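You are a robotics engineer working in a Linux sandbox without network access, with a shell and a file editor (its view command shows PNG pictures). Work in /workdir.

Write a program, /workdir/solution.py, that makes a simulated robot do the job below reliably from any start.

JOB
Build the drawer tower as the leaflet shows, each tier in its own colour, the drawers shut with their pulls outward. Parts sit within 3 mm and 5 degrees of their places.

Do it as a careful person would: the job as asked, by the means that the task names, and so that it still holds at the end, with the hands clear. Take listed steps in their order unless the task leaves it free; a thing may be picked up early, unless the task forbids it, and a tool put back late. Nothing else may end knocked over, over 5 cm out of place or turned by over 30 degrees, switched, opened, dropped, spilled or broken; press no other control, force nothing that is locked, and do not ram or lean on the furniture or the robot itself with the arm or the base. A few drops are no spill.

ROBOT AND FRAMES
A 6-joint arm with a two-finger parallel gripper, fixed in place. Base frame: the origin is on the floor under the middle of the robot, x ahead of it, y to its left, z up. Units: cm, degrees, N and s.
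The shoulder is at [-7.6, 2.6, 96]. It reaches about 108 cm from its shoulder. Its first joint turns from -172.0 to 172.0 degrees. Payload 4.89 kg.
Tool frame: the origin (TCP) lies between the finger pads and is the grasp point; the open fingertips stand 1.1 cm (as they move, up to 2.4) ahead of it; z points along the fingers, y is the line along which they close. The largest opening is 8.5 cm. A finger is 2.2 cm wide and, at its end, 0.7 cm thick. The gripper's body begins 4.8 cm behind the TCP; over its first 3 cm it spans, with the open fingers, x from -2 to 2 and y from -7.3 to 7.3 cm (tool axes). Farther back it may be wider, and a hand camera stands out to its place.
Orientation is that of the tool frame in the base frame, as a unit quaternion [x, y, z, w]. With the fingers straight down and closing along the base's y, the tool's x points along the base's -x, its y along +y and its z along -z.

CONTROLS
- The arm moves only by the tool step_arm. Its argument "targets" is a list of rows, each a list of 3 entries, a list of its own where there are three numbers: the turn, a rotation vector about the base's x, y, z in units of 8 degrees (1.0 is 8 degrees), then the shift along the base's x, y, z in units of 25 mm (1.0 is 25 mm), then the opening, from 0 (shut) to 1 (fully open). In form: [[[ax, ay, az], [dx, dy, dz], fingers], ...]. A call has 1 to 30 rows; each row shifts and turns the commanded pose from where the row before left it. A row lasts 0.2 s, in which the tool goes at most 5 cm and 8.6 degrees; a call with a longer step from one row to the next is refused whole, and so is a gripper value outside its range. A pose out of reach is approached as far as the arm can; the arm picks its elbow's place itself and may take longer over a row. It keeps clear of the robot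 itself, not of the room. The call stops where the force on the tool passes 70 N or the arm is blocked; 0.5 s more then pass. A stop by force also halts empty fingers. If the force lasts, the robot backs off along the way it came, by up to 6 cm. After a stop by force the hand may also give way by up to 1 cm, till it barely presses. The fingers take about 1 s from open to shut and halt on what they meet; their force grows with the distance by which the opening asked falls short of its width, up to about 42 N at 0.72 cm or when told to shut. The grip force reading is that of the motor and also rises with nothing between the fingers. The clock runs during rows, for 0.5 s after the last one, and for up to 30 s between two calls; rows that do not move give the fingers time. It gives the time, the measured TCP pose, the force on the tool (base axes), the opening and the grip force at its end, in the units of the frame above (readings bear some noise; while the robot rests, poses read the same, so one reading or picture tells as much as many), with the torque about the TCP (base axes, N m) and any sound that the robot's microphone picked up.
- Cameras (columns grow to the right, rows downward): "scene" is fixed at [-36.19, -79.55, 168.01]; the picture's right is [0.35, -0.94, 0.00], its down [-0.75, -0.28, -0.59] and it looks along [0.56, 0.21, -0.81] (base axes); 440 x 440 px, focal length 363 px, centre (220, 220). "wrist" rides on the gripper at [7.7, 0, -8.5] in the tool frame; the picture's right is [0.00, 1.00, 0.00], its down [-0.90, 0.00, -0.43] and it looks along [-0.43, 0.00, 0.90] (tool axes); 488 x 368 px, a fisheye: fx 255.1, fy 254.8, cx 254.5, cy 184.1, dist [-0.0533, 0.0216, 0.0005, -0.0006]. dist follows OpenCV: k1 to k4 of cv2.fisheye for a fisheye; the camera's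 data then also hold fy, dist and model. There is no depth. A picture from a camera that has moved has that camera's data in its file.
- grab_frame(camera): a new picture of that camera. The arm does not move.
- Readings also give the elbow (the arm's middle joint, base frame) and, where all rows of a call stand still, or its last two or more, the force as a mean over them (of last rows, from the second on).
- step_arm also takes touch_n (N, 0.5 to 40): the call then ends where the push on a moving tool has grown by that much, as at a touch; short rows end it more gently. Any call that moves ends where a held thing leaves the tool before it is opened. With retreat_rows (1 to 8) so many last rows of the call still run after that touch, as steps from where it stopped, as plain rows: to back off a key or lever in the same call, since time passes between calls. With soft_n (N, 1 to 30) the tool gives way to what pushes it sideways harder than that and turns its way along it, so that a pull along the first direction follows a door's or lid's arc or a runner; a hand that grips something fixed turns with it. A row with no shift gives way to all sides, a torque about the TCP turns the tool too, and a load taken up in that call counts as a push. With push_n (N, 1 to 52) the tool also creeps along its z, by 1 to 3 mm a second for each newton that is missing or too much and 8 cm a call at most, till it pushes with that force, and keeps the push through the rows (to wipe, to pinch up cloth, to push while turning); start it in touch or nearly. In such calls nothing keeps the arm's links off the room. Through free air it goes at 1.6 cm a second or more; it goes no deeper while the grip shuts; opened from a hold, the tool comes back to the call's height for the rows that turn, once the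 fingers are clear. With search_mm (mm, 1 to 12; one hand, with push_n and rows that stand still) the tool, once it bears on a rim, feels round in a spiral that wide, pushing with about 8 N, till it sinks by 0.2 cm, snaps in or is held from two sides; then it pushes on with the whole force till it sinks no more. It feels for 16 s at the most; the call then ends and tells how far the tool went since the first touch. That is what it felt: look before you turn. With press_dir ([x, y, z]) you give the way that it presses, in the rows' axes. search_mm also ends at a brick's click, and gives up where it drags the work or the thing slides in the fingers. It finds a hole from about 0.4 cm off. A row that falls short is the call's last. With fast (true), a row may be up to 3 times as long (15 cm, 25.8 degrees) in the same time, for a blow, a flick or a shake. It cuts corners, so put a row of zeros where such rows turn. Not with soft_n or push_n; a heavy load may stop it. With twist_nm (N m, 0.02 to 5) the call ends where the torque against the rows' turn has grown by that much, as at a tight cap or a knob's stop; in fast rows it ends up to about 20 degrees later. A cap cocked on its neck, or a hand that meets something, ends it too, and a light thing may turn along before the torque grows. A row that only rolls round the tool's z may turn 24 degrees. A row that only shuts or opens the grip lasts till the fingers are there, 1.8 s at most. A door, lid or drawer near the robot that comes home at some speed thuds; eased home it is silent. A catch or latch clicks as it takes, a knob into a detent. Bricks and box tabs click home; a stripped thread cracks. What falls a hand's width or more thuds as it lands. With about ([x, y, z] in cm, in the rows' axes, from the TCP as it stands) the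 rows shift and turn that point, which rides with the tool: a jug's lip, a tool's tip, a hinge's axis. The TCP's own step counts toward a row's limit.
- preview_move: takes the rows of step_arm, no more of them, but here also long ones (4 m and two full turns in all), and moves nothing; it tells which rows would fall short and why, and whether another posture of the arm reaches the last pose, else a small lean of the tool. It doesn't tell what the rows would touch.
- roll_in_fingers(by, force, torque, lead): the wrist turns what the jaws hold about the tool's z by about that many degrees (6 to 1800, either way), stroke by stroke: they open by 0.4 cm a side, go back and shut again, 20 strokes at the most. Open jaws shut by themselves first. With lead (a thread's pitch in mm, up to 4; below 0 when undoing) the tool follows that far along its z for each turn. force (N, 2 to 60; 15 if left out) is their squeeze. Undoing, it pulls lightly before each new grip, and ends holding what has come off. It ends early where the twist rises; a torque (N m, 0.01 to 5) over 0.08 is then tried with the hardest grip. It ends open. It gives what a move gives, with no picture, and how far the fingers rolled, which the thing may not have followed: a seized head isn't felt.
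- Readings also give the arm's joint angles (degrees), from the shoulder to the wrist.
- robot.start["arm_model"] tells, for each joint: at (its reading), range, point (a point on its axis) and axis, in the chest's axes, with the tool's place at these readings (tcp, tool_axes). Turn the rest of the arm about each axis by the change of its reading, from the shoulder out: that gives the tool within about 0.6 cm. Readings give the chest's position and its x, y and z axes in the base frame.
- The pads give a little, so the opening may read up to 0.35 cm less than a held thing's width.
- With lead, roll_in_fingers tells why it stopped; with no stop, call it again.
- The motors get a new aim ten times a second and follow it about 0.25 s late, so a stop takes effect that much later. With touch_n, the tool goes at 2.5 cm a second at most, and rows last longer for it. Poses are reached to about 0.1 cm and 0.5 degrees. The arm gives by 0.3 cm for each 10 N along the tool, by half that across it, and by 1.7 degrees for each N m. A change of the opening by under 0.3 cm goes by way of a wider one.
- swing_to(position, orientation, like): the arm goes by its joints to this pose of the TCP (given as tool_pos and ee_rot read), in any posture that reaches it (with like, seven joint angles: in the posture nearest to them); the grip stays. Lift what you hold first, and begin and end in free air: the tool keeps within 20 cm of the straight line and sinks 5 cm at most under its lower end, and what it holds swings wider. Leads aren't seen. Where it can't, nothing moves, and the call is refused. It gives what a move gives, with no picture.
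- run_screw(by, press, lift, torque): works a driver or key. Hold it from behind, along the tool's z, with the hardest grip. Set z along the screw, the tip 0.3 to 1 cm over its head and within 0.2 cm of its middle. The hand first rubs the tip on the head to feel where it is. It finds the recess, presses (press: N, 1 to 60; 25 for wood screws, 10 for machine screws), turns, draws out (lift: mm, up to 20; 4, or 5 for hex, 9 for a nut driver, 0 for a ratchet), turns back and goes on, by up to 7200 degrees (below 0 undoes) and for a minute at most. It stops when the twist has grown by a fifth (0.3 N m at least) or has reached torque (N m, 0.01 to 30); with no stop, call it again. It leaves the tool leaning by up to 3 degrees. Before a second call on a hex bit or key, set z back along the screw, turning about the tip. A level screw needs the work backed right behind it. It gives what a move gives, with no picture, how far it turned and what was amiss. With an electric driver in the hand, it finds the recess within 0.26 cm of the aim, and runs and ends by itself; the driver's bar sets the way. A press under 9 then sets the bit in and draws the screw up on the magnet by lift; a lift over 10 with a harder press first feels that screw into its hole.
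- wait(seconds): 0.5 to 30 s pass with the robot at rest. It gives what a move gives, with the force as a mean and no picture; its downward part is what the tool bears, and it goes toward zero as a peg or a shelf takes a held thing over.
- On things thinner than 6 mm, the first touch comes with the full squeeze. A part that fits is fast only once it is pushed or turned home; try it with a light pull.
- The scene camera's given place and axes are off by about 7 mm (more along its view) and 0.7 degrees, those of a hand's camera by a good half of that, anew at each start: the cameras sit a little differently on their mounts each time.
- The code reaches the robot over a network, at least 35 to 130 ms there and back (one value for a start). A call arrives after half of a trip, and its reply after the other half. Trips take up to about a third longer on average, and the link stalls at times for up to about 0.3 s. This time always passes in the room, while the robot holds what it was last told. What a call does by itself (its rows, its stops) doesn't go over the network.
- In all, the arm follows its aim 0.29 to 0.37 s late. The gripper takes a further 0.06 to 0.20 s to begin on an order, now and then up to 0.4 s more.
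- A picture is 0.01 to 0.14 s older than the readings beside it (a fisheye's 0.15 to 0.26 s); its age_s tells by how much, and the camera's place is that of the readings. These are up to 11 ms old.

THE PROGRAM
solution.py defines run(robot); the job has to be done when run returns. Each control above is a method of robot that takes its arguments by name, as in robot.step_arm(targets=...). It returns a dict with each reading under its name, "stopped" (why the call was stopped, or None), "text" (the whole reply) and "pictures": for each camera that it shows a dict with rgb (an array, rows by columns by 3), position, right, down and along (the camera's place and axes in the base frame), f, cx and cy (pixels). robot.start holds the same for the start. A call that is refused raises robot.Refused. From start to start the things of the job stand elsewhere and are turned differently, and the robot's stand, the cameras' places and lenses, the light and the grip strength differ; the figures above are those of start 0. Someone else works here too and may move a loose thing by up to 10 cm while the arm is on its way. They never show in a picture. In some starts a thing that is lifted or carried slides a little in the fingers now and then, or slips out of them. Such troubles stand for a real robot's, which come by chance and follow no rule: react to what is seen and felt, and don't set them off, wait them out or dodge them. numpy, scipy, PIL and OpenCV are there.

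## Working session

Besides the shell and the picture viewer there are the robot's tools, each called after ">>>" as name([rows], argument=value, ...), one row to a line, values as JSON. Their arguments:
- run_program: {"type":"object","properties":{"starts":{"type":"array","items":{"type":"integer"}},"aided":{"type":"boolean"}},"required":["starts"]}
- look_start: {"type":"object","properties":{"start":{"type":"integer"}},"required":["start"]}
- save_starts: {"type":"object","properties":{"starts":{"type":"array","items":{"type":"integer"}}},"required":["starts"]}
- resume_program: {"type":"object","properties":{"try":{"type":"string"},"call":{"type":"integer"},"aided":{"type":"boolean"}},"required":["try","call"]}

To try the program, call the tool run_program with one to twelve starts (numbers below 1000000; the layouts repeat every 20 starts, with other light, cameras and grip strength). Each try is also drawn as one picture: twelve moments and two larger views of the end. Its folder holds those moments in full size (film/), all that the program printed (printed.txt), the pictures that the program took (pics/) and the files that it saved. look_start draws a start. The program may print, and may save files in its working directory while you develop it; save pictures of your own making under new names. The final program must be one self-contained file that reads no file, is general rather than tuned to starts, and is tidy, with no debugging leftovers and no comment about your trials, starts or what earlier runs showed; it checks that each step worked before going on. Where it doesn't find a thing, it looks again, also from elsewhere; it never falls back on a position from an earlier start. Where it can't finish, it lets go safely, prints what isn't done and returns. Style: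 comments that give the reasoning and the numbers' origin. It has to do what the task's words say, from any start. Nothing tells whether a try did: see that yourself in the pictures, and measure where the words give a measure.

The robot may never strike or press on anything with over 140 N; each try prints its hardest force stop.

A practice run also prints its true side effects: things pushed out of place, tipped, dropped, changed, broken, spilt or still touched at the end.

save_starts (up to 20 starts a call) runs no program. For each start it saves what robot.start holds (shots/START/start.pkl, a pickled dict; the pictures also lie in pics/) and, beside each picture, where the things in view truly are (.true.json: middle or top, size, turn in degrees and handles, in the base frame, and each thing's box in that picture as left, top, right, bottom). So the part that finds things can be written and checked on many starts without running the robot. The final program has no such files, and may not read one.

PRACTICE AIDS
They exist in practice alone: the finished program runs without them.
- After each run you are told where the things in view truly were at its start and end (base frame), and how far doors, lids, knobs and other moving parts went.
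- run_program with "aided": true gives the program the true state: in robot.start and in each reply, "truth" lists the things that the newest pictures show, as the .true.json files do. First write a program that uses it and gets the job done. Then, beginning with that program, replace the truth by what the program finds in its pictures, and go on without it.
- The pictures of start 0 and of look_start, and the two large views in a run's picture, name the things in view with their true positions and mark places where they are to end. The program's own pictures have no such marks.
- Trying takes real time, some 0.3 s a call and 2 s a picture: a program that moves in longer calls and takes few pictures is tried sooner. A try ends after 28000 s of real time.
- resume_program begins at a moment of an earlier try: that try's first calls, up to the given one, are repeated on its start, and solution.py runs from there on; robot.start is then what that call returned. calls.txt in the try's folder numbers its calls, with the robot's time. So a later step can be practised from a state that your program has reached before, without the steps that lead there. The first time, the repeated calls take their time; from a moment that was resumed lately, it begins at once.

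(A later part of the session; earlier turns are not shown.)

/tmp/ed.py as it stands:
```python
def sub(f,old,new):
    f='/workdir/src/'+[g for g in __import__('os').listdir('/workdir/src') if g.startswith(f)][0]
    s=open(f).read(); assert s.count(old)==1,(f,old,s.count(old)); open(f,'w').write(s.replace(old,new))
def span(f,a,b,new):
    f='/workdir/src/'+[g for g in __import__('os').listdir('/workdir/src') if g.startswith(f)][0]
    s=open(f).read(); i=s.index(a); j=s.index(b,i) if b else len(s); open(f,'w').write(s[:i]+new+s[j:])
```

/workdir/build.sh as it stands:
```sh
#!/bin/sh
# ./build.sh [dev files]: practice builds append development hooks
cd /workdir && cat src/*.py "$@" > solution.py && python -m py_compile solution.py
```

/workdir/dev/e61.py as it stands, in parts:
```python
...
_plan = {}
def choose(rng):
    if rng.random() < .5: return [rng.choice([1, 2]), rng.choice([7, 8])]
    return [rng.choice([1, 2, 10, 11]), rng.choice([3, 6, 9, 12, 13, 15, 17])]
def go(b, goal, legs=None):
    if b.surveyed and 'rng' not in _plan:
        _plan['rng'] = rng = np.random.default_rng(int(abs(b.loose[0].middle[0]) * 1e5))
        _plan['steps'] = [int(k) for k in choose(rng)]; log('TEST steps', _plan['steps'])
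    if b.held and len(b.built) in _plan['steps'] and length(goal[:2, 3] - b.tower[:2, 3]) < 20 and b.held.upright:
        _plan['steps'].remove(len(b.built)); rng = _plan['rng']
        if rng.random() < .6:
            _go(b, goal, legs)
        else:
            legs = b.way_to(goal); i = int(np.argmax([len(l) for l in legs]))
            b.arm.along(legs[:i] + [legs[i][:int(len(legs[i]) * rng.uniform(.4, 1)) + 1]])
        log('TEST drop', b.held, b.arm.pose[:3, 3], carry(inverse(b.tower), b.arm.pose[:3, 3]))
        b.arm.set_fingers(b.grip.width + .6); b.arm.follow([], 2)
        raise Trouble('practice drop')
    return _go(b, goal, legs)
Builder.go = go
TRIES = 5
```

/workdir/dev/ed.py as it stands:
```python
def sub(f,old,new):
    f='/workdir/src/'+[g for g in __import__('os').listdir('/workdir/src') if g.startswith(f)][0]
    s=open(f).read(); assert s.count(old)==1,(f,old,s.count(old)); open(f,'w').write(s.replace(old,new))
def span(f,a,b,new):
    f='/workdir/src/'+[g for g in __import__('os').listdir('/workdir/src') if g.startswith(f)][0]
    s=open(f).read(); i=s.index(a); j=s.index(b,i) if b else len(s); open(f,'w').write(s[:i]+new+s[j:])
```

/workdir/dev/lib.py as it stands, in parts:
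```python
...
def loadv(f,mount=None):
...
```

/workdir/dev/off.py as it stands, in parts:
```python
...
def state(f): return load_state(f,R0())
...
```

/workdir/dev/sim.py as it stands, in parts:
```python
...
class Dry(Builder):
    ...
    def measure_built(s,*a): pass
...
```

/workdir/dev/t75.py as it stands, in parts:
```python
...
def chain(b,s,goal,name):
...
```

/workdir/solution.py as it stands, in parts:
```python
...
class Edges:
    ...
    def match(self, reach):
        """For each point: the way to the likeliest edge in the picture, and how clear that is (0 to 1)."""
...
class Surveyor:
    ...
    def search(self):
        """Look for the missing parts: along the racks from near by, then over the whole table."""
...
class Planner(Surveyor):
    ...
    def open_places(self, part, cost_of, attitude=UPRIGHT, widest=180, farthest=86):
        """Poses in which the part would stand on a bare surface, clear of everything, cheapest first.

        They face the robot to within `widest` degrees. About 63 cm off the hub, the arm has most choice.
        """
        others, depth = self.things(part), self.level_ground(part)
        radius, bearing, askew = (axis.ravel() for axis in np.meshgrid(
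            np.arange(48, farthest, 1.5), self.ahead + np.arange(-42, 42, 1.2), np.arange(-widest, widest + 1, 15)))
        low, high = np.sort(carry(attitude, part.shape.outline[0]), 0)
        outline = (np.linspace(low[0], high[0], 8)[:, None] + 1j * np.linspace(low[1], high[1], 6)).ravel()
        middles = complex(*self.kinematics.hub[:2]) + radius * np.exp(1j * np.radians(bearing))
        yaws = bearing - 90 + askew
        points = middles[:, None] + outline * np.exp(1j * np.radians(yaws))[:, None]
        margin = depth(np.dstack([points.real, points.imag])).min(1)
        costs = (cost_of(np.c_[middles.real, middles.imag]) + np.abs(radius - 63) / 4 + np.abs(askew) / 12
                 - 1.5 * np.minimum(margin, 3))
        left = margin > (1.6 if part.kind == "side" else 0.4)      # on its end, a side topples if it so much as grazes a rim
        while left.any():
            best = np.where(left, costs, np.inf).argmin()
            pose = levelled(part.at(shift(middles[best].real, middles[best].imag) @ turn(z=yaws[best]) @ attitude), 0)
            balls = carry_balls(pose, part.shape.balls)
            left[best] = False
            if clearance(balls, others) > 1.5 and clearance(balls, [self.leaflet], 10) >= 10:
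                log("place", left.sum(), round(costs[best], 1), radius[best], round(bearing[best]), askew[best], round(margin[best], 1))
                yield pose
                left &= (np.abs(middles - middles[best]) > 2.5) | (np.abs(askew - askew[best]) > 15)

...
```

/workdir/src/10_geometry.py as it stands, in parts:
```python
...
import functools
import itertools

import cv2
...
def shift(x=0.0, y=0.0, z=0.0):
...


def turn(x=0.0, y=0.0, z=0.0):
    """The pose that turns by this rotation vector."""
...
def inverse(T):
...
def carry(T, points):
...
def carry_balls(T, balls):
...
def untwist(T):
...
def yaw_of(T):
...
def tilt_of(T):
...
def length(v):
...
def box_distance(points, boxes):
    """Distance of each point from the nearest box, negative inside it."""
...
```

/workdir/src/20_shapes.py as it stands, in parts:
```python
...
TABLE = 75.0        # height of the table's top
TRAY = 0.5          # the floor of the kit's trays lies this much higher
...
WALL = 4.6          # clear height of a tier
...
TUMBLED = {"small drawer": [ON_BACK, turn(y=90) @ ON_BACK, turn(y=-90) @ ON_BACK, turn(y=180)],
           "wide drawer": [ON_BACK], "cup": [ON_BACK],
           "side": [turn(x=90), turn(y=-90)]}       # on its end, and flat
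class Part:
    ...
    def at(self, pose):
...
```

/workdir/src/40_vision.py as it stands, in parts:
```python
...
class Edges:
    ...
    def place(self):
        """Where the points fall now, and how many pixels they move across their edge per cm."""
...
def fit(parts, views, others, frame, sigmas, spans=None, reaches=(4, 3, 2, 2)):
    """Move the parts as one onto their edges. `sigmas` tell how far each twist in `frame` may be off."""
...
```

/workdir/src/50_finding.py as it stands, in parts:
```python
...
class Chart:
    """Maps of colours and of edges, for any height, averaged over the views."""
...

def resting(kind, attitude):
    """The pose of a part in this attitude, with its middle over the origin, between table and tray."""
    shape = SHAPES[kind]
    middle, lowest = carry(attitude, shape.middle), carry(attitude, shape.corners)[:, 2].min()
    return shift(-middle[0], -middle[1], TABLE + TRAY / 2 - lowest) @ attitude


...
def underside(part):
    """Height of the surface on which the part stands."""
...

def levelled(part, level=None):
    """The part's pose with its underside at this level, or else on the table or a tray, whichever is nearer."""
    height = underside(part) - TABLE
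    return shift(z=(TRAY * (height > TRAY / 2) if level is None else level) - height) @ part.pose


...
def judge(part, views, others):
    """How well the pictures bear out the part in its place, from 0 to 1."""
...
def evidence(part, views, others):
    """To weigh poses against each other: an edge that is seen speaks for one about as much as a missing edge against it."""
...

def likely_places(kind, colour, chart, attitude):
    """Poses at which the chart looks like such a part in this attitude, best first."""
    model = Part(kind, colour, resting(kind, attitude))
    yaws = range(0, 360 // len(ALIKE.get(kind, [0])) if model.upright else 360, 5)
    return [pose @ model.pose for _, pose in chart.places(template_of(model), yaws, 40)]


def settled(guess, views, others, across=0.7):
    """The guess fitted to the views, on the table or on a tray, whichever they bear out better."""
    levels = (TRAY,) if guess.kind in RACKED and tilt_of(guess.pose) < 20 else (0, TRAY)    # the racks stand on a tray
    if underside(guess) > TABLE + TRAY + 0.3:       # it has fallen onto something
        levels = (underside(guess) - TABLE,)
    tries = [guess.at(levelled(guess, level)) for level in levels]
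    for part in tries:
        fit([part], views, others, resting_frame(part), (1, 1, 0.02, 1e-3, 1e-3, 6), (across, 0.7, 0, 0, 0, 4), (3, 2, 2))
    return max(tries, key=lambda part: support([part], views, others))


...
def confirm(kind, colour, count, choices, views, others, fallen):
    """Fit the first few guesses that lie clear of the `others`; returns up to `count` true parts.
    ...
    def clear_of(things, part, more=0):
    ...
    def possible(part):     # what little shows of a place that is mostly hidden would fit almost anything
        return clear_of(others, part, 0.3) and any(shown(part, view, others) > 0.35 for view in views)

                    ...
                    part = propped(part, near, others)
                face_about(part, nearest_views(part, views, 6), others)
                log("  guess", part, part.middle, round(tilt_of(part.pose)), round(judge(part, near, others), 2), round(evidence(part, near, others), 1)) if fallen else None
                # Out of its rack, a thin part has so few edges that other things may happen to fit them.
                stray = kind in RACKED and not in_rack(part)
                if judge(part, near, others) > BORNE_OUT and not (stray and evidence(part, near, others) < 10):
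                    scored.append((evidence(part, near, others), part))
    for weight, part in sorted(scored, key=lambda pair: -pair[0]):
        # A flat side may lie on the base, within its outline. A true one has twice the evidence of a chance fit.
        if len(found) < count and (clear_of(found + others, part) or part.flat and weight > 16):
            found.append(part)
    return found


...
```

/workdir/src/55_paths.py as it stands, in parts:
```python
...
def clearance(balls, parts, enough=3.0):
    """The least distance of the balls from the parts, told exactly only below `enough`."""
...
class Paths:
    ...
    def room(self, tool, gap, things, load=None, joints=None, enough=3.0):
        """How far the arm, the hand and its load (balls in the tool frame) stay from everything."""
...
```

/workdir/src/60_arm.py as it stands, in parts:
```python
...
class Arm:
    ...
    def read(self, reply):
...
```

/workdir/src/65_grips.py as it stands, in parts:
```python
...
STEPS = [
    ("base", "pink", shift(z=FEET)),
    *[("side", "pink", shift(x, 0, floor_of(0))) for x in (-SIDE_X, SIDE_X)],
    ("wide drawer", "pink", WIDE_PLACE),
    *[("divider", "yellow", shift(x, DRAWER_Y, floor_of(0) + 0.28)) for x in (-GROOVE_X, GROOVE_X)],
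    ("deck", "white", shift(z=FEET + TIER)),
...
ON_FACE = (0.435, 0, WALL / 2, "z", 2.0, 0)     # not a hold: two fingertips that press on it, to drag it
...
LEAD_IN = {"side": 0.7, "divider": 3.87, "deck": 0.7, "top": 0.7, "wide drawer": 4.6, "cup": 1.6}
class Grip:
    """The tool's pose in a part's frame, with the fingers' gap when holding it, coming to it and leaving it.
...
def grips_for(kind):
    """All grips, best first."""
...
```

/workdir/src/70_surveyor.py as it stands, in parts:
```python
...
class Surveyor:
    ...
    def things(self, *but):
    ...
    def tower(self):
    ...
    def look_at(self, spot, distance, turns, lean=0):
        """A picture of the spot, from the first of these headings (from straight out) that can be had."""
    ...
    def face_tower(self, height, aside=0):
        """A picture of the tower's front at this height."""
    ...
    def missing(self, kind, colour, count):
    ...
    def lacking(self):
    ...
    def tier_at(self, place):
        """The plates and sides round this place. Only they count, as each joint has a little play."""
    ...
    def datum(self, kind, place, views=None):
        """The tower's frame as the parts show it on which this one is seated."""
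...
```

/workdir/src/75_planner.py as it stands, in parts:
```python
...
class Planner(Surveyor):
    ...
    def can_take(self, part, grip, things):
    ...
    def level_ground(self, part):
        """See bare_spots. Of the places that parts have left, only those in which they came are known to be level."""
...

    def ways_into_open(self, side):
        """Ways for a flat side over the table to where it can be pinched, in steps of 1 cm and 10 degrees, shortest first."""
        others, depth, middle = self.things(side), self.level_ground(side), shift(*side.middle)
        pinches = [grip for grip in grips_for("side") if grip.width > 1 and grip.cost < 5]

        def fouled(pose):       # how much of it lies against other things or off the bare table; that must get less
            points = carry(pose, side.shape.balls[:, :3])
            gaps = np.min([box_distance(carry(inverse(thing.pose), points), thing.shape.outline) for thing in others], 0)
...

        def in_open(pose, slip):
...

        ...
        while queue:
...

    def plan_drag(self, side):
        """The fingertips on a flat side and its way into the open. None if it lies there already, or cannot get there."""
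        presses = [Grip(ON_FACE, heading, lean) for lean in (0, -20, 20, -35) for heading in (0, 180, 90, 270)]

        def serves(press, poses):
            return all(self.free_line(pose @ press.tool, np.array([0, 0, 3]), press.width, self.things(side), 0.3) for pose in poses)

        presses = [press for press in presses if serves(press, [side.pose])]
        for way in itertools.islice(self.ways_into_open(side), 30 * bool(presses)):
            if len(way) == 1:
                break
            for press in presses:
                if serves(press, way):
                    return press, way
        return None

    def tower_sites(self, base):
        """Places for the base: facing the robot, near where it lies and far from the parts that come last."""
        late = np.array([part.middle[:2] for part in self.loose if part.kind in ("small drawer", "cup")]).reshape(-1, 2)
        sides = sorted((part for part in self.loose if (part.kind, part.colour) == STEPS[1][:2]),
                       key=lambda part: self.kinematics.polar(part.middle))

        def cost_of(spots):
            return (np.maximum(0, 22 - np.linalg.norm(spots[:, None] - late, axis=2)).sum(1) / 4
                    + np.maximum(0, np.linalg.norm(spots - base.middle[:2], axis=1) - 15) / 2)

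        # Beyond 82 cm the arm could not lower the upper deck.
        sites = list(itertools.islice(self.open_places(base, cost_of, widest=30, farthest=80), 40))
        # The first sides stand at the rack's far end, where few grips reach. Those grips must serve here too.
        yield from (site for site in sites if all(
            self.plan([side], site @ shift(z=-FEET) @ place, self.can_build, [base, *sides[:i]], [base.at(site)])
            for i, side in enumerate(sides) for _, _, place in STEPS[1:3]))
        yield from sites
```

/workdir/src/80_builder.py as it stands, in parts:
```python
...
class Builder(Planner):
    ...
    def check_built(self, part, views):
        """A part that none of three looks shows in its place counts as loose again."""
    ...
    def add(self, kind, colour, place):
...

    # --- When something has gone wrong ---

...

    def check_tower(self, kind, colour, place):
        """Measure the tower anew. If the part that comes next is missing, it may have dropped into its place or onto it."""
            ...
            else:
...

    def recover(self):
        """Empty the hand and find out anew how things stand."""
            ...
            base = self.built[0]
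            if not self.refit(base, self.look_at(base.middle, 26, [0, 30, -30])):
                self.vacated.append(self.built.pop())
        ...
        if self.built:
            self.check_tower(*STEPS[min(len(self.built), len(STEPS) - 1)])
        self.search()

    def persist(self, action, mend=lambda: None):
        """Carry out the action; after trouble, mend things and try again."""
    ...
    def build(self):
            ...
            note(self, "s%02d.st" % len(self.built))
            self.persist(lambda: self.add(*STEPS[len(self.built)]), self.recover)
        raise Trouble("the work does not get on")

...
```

View /workdir/v/a.png

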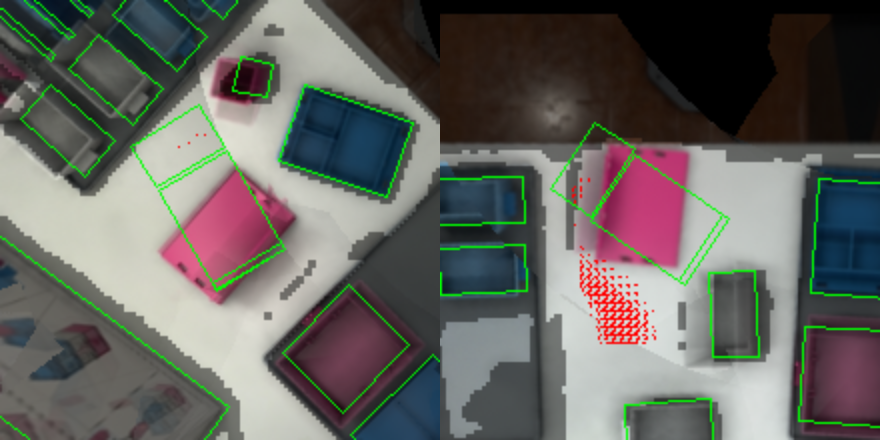

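```bash
cd /workdir && head -16 src/10_geometry.py && python - <<'E'
exec(open('dev/ed.py').read())
span('75','    def ways_into_open','    def tower_sites','''    def plan_drag(self, side):
        """The fingertips on a flat side, and its way over the table to where it can be pinched, in steps of
        1 cm and 10 degrees. None if it lies there already, or cannot get there."""
        others, depth, middle = self.things(side), self.level_ground(side), shift(*side.middle)
        pinches = [grip for grip in grips_for("side") if grip.width > 1 and grip.cost < 5]
        presses = [Grip(ON_FACE, heading, lean) for lean in (0, -20, 20, -35) for heading in (0, 180, 90, 270)]

        def fouled(pose):       # how much of it lies against other things, and how much off the bare table
            points = carry(pose, side.shape.balls[:, :3])
            gaps = np.min([box_distance(carry(inverse(thing.pose), points), thing.shape.outline) for thing in others], 0)
            return np.array([np.clip(1.0 - gaps, 0, 2).sum(), (depth(points) == 0).sum() / 2])

        def in_open(pose, slip):
            poses = [pose @ shift(0, y, z) for y, z in {(slip, 0), (-slip, 0), (0, slip), (0, -slip)}]
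            tips = carry(pose, [(0, 0, -1.7), (0, 0, WALL + 1)])
            return depth(tips).all() and any(all(self.can_take(side.at(one), pinch, others) for one in poses) for pinch in pinches)

        queue, met, most = [(0, (0, 0, 0), [side.pose], presses)], {(0, 0, 0)}, fouled(side.pose) + (1, 2.5)
        while queue and len(met) < 20000:
            cost, steps, way, presses = heapq.heappop(queue)
            presses = [press for press in presses if self.paths.room(way[-1] @ press.tool, press.width, others) > 0.3][:4]
            if in_open(way[-1], 0.7 * (len(way) > 1)) and (presses or len(way) == 1):     # it may not follow the fingers exactly
                return (presses[0], way) if len(way) > 1 else None
            for step in itertools.product((0, -1, 1), repeat=3) if presses else ():
                x, y, angle = after = tuple(np.add(steps, step))
                if after not in met:
                    met.add(after)
                    pose = shift(x, y) @ middle @ turn(z=10 * angle) @ inverse(middle) @ side.pose
                    if (fouled(pose) < most).all():
                        heapq.heappush(queue, (cost + length(step) + fouled(pose).sum() / 2, after, way + [pose], presses))
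        return None

''')
sub('10','import itertools\n','import heapq\nimport itertools\n')
sub('50','''def likely_places(kind, colour, chart, attitude):
    """Poses at which the chart looks like such a part in this attitude, best first."""
    model = Part(kind, colour, resting(kind, attitude))
''','''def likely_places(kind, colour, chart, attitude, level=TRAY / 2):
    """Poses at which the chart looks like such a part in this attitude, best first. The usual level serves for table and tray."""
    model = Part(kind, colour, resting(kind, attitude, level))
''')
sub('50','''def resting(kind, attitude):
    """The pose of a part in this attitude, with its middle over the origin, between table and tray."""''','''def resting(kind, attitude, level):
    """The pose of a part in this attitude, with its middle over the origin and its underside so far above the table."""''')
sub('50','TABLE + TRAY / 2 - lowest','TABLE + level - lowest')
sub('50','''        return clear_of(others, part, 0.3) and any(''','''        return (raised(part) or clear_of(others, part, 0.3)) and any(''')
sub('50','''    if underside(guess) > TABLE + TRAY + 0.3:       # it has fallen onto something
''','''    if raised(guess):
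''')
sub('50','''def levelled(''','''def raised(part):
    """It has fallen onto something."""
    return underside(part) > TABLE + TRAY + 0.3


def levelled(''')
span('80','    def check_tower','    def recover','''    def search_tower(self, kind, colour, place, views):
        """The part that comes next is missing. It may have dropped into its place or onto it, or lie on the plate."""
        others = self.things()
        tries = [Part(kind, colour, shift(z=z) @ self.datum(kind, place) @ place) for z in (0, LEAD_IN[kind])]
        for part in tries:
            fit([part], views, others, part.pose, (1, 1, 0.05, 1, 1, 5), (1.3, 1.3, 0, 0, 0, 8))
        part = max(tries, key=lambda part: evidence(part, views, others))
        log("  on tower", views[0].id, part, round(judge(part, views, others), 2), untwist(inverse(self.tower @ place) @ part.pose))
        if judge(part, views, others) > 0.75 and part is tries[0]:
            part.place = place
            self.built.append(part)
            self.check_built(part, views)
        elif judge(part, views, others) > 0.75:
            self.loose.append(part)
        elif kind == "side":
            guesses = likely_places(kind, colour, Chart(views, self.tower[:3, 3], 12, 0.3), TUMBLED[kind][1], place[2, 3])
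            self.loose += confirm(kind, colour, 1, [guesses], views, others, fallen=True)

''')
sub('80','''            self.check_tower(*STEPS[min(len(self.built), len(STEPS) - 1)])
''','''            kind, colour, place = STEPS[min(len(self.built), len(STEPS) - 1)]
            views = self.face_tower(place[2, 3], 25) + self.face_tower(place[2, 3], -25)
            try:
                self.measure_built(self.tier_at(place), self.built, views)
            finally:
                if kind in LEAD_IN and (kind, colour) in self.lacking():
                    self.search_tower(kind, colour, place, views)
''')
sub('80','self.look_at(base.middle, 26, [0, 30, -30])):','self.look_at(base.middle, 26, [0, 30, -30]), enough=0.5):')
E
./build.sh dev/hook.py; python dev/t75.py; cat > dev/t77.py <<'E'
exec(open('/workdir/dev/t75.py').read().split("if __name__")[0])
def log(*a): print(*a)
for r,st,o in [('063_start1155',1,(2,4)),('063_start1157',1,(2,4)),('063_start1159',2,(1,2)),('063_start1161',2,(1,2)),('063_start1163',7,(1,2))]:
    d='runs/'+r; b=state(d+'/t%02d0.st'%st); b.held=None; b.barred=[]; n=_n[0]; print(r)
    vs=[loadv(d+'/v%03d.pk'%(n+k)) for k in o]; k=len(b.loose)
    b.search_tower(*STEPS[st],vs)
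    if len(b.loose)>k: s=b.loose[-1]; chain(b,s,b.tower@STEPS[st][2],'%s %s tilt %d'%(r,carry(inverse(b.tower),s.middle),tilt_of(s.pose)))
E
python dev/t77.py | grep -v ^place | cut -c1-130
```

```text
import collections
import contextlib
import copy
import functools
import itertools

import cv2
import numpy as np
from scipy.spatial import cKDTree
from scipy.spatial.transform import Rotation


class Trouble(Exception):
    """A step did not work out; the text says what was seen or felt."""


063_start1158 [ 8.87 -0.66  1.06] tilt 77 pick w4.6 c4.2; lay end r61; BUILD 2
063_start1159 [10.78 -0.04  0.46] tilt 90 drag 2; pick w5.3 c2.0; lay flat r85; pick w4.6 c3.7; lay end r82; BUILD 28
063_start1164 [10.55 -0.47  0.47] tilt 90 drag 3; pick w4.6 c4.2; lay end r68; BUILD 5
063_start1160 [ 8.32 -0.67  1.09] tilt 73 pick w4.6 c3.7; lay end r59; BUILD 2
063_start1155 not found
063_start1162 [10.47 12.05  0.91] tilt 74 STUCK 202
063_start1163 [-10.39  -1.3    1.14] tilt 96 drag 5; pick w4.6 c4.2; lay end r65; BUILD 4
060_start1145 [-10.7   -0.07   0.46] tilt 90 drag 2; pick w4.6 c3.7; lay end r71; BUILD 4
060_start1150 [-10.14  -2.62   0.94] tilt 90 pick w4.6 c3.7; lay end r61; BUILD 2
063_start1155
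  on tower 022 pink side 0.22 [-0.66 -0.3   0.7  -0.05 -0.11 -9.14]
  guess pink side [ 52.95 -62.24  76.44] 90 0.93 14.0
  guess pink side [ 52.93 -62.2   76.4 ] 94 0.58 4.8
063_start1157
  on tower 022 pink side 0.91 [-0.44 -0.01  0.7   0.12 -0.05 -0.11]
063_start1157 [-6.99 -0.02  3.99] tilt 0 BUILD 0
063_start1159
  on tower 025 pink side 0.32 [-0.09 -0.22  0.69  0.14 -0.12  7.94]
  guess pink side [ 31.24 -62.31  76.18] 92 0.55 3.9
  guess pink side [ 43.67 -55.33  75.84] 96 0.73 4.8
  guess pink side [ 36.88 -56.33  76.44] 90 0.53 3.4
  guess pink side [ 36.86 -56.33  76.43] 90 0.52 2.8
  guess pink side [ 31.14 -63.46  75.49] 90 0.95 19.9
063_start1159 [10.72 -0.08  0.51] tilt 89 drag 3; pick w5.3 c2.0; lay flat r85; pick w4.6 c3.7; lay end r82; BUILD 23
063_start1161
  on tower 025 pink side 0.03 [ 0.62  0.24  0.69  0.28 -0.18  5.02]
  guess pink side [ 37.35 -65.18  75.68] 92 0.46 0.5
  guess pink side [ 43.99 -64.12  75.74] 94 0.71 4.3
063_start1163
  on tower 076 white side 0.37 [-0.16 -0.11  0.7   0.49 -0.43 -1.11]
  guess white side [ 50.08 -55.9   81.84] 90 0.43 -0.6
  guess white side [ 47.37 -61.31  81.84] 90 0.44 0.0
  guess white side [ 50.6  -55.33  81.83] 90 0.51 2.5
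```

```bash
cd /workdir && python - <<'E'
exec(open('dev/ed.py').read())
sub('50','''A true one has twice the evidence of a chance fit.
        if len(found) < count and (clear_of(found + others, part) or part.flat and weight > 16):''','''There it needs a little more evidence.
        if len(found) < count and (clear_of(found + others, part) or part.flat and weight > 12):''')
sub('75','len(met) < 20000','len(met) < 6000')
sub('80','self.persist(lambda: self.add(*STEPS[len(self.built)]), self.recover)','self.persist(self.next_step, self.recover)')
sub('80','''    # --- When something has gone wrong ---''','''    def next_step(self):
        if len(self.built) < len(STEPS):    # the last part may have dropped into its place
            self.add(*STEPS[len(self.built)])

    # --- When something has gone wrong ---''')
E
cat > dev/flatmc.py <<'E'
exec(open('/workdir/dev/t75.py').read().split("if __name__")[0])
rng=np.random.default_rng(int(sys.argv[1]))
fs=[f for k in (1,2,7,8,10,11) for f in glob.glob('runs/064_start*/s%02d.st'%k)]
for f in rng.permutation(fs)[:14]:
    b=state(f); b.barred=[]; kind,col,place=STEPS[len(b.built)]
    s=[p for p in b.loose if (p.kind,p.colour)==(kind,col)]
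    if not s: continue
    s=s[0]; b.vacated.append(s.at(s.pose)); depth=b.level_ground(s)
    for _ in range(300):
        xy=carry(b.tower,[np.sign(place[0,3])*rng.uniform(9,15),rng.uniform(-5,5),0])
        s.pose=shift(*xy[:2])@turn(z=yaw_of(b.tower)+rng.normal(0,30)+180*rng.integers(2))@resting('side',turn(y=-90),0)
        balls=carry_balls(s.pose,s.shape.balls)
        if clearance(balls,b.things(s))>0 and (depth(balls)>0).mean()>.9: break
    else: print(f,'no room'); continue
    chain(b,s,b.tower@place,'%s %s'%(f[14:],carry(inverse(b.tower),s.middle)[:2]))
E
./build.sh dev/hook.py
(timeout 240 python dev/flatmc.py 1 > /tmp/mc1.txt 2>&1 &) ; timeout 240 python dev/sim.py 7 2>&1 | tail -5 | cut -c1-200; sleep 45; cat /tmp/mc1.txt
```

```text
7 ok (array([64.,  5.]), 0) robot s 740 cpu 47 [(0.0,), 0.0, 1.0, 0.0, 0.0, 0.0, 0.0, 0.0, 0.0, 0.0, 0.0, 0.0, 0.0, 1.5, 1.5, 0.5, 0.5, 1.0, 'true 2.0'] []
1169/s02.st [10.21  4.88] drag 5; STUCK 18
1177/s11.st [10.82  4.99] drag 3; pick w5.3 c4.5; lay flat r61; pick w4.6 c4.2; lay end r61; BUILD 35
1173/s02.st [11.18  2.61] drag 2; pick w4.6 c4.2; lay end r62; BUILD 4
1169/s11.st [11.23 -0.23] drag 6; pick w4.6 c3.7; lay end r56; BUILD 4
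runs/064_start1167/s01.st no room
1174/s11.st [12.57  4.94] drag 2; pick w5.3 c2.0; lay flat r57; pick w4.6 c3.7; lay end r58; BUILD 26
```

```bash
cd /workdir && python - <<'E'
exec(open('dev/ed.py').read())
sub('75','''(1.6 if part.kind == "side" else 0.4)      # on its end, a side topples if it so much as grazes a rim''','''(1.6 if part.at(attitude).on_end else 0.4)      # on its end, a side topples if it so much as grazes a rim''')
E
cat > dev/strip.py <<'E'
# final build: src without the development lines
import glob,re
HEAD=open('/workdir/dev/head.txt').read()
out=[]
for f in sorted(glob.glob('/workdir/src/*.py')):
    if '05_log' in f: continue
    for l in open(f).read().split('\n'):
        if re.match(r'\s*(log|note)\(',l) or l.endswith('# log'): continue
        out.append(l)
    while out[-1]=='': out.pop()
    out+=['','']
s=HEAD+'\n'.join(out).rstrip()+'\n'
assert not re.search(r'\b(log|note)\(|\.id\b|robot\.n\b',s)
open('/workdir/solution.py','w').write(s); compile(s,'s','exec'); print(s.count('\n'),'lines')
E
cat > dev/head.txt <<'E'
"""Builds the drawer tower as the leaflet shows it.

The scene camera finds the leaflet, which tells where the kit is laid out. The hand camera then looks the table
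over, and box models of the parts are fitted to the edges in its pictures. For each of the leaflet's steps a grip
is chosen that serves both to take the part and to put it in. The part is measured again in the fingers, together
with the tower, lowered or slid in by feel, and checked with a further picture. After any trouble the hand is
emptied, the parts are looked for anew and the step is tried again.

Lengths are in cm and angles in degrees. A pose is a 4 x 4 matrix in the base frame unless said otherwise.
"""

E
python dev/strip.py; python -m pyflakes solution.py 2>&1 | head; awk 'length>130' solution.py | wc -l; sleep 100; cat /tmp/mc1.txt | tail -8
python - <<'E'
s=open('/workdir/dev/e61.py').read()
a=s.index('def choose'); b=s.index('def go')
s=s[:a]+'''def choose(rng):
    return [rng.choice([1, 2, 7, 8, 10, 11])] + [rng.choice([13, 15, 17, 4])] * (rng.random() < .5)
'''+s[b:]
s=s.replace('TRIES = 5','').replace('rng.random() < .6','rng.random() < .5').replace('uniform(.4, 1)','uniform(.6, 1)')
open('/workdir/dev/e61.py','w').write(s)
E
pkill -f flatmc; ./build.sh dev/hook.py dev/e61.py
```

```text
2512 lines
python3.13: No module named pyflakes
9
1174/s11.st [12.57  4.94] drag 2; pick w5.3 c2.0; lay flat r57; pick w4.6 c3.7; lay end r58; BUILD 26
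1175/s08.st [11.34 -1.95] drag 3; pick w4.6 c3.7; lay end r61; BUILD 6
runs/064_start1171/s10.st no room
runs/064_start1176/s02.st no room
1168/s02.st [11.02 -1.82] drag 1; pick w4.6 c4.2; lay end r62; BUILD 3
1170/s10.st [-12.72   3.77] drag 2; pick w5.3 c2.0; lay flat r65; pick w4.6 c3.7; lay end r64; BUILD 29
1173/s11.st [12.02  2.91] drag 6; pick w5.3 c2.0; lay flat r58; pick w4.6 c4.2; lay end r58; BUILD 30
1167/s11.st [14.44  1.58] pick w4.6 c4.5; lay end r58; BUILD 3
```

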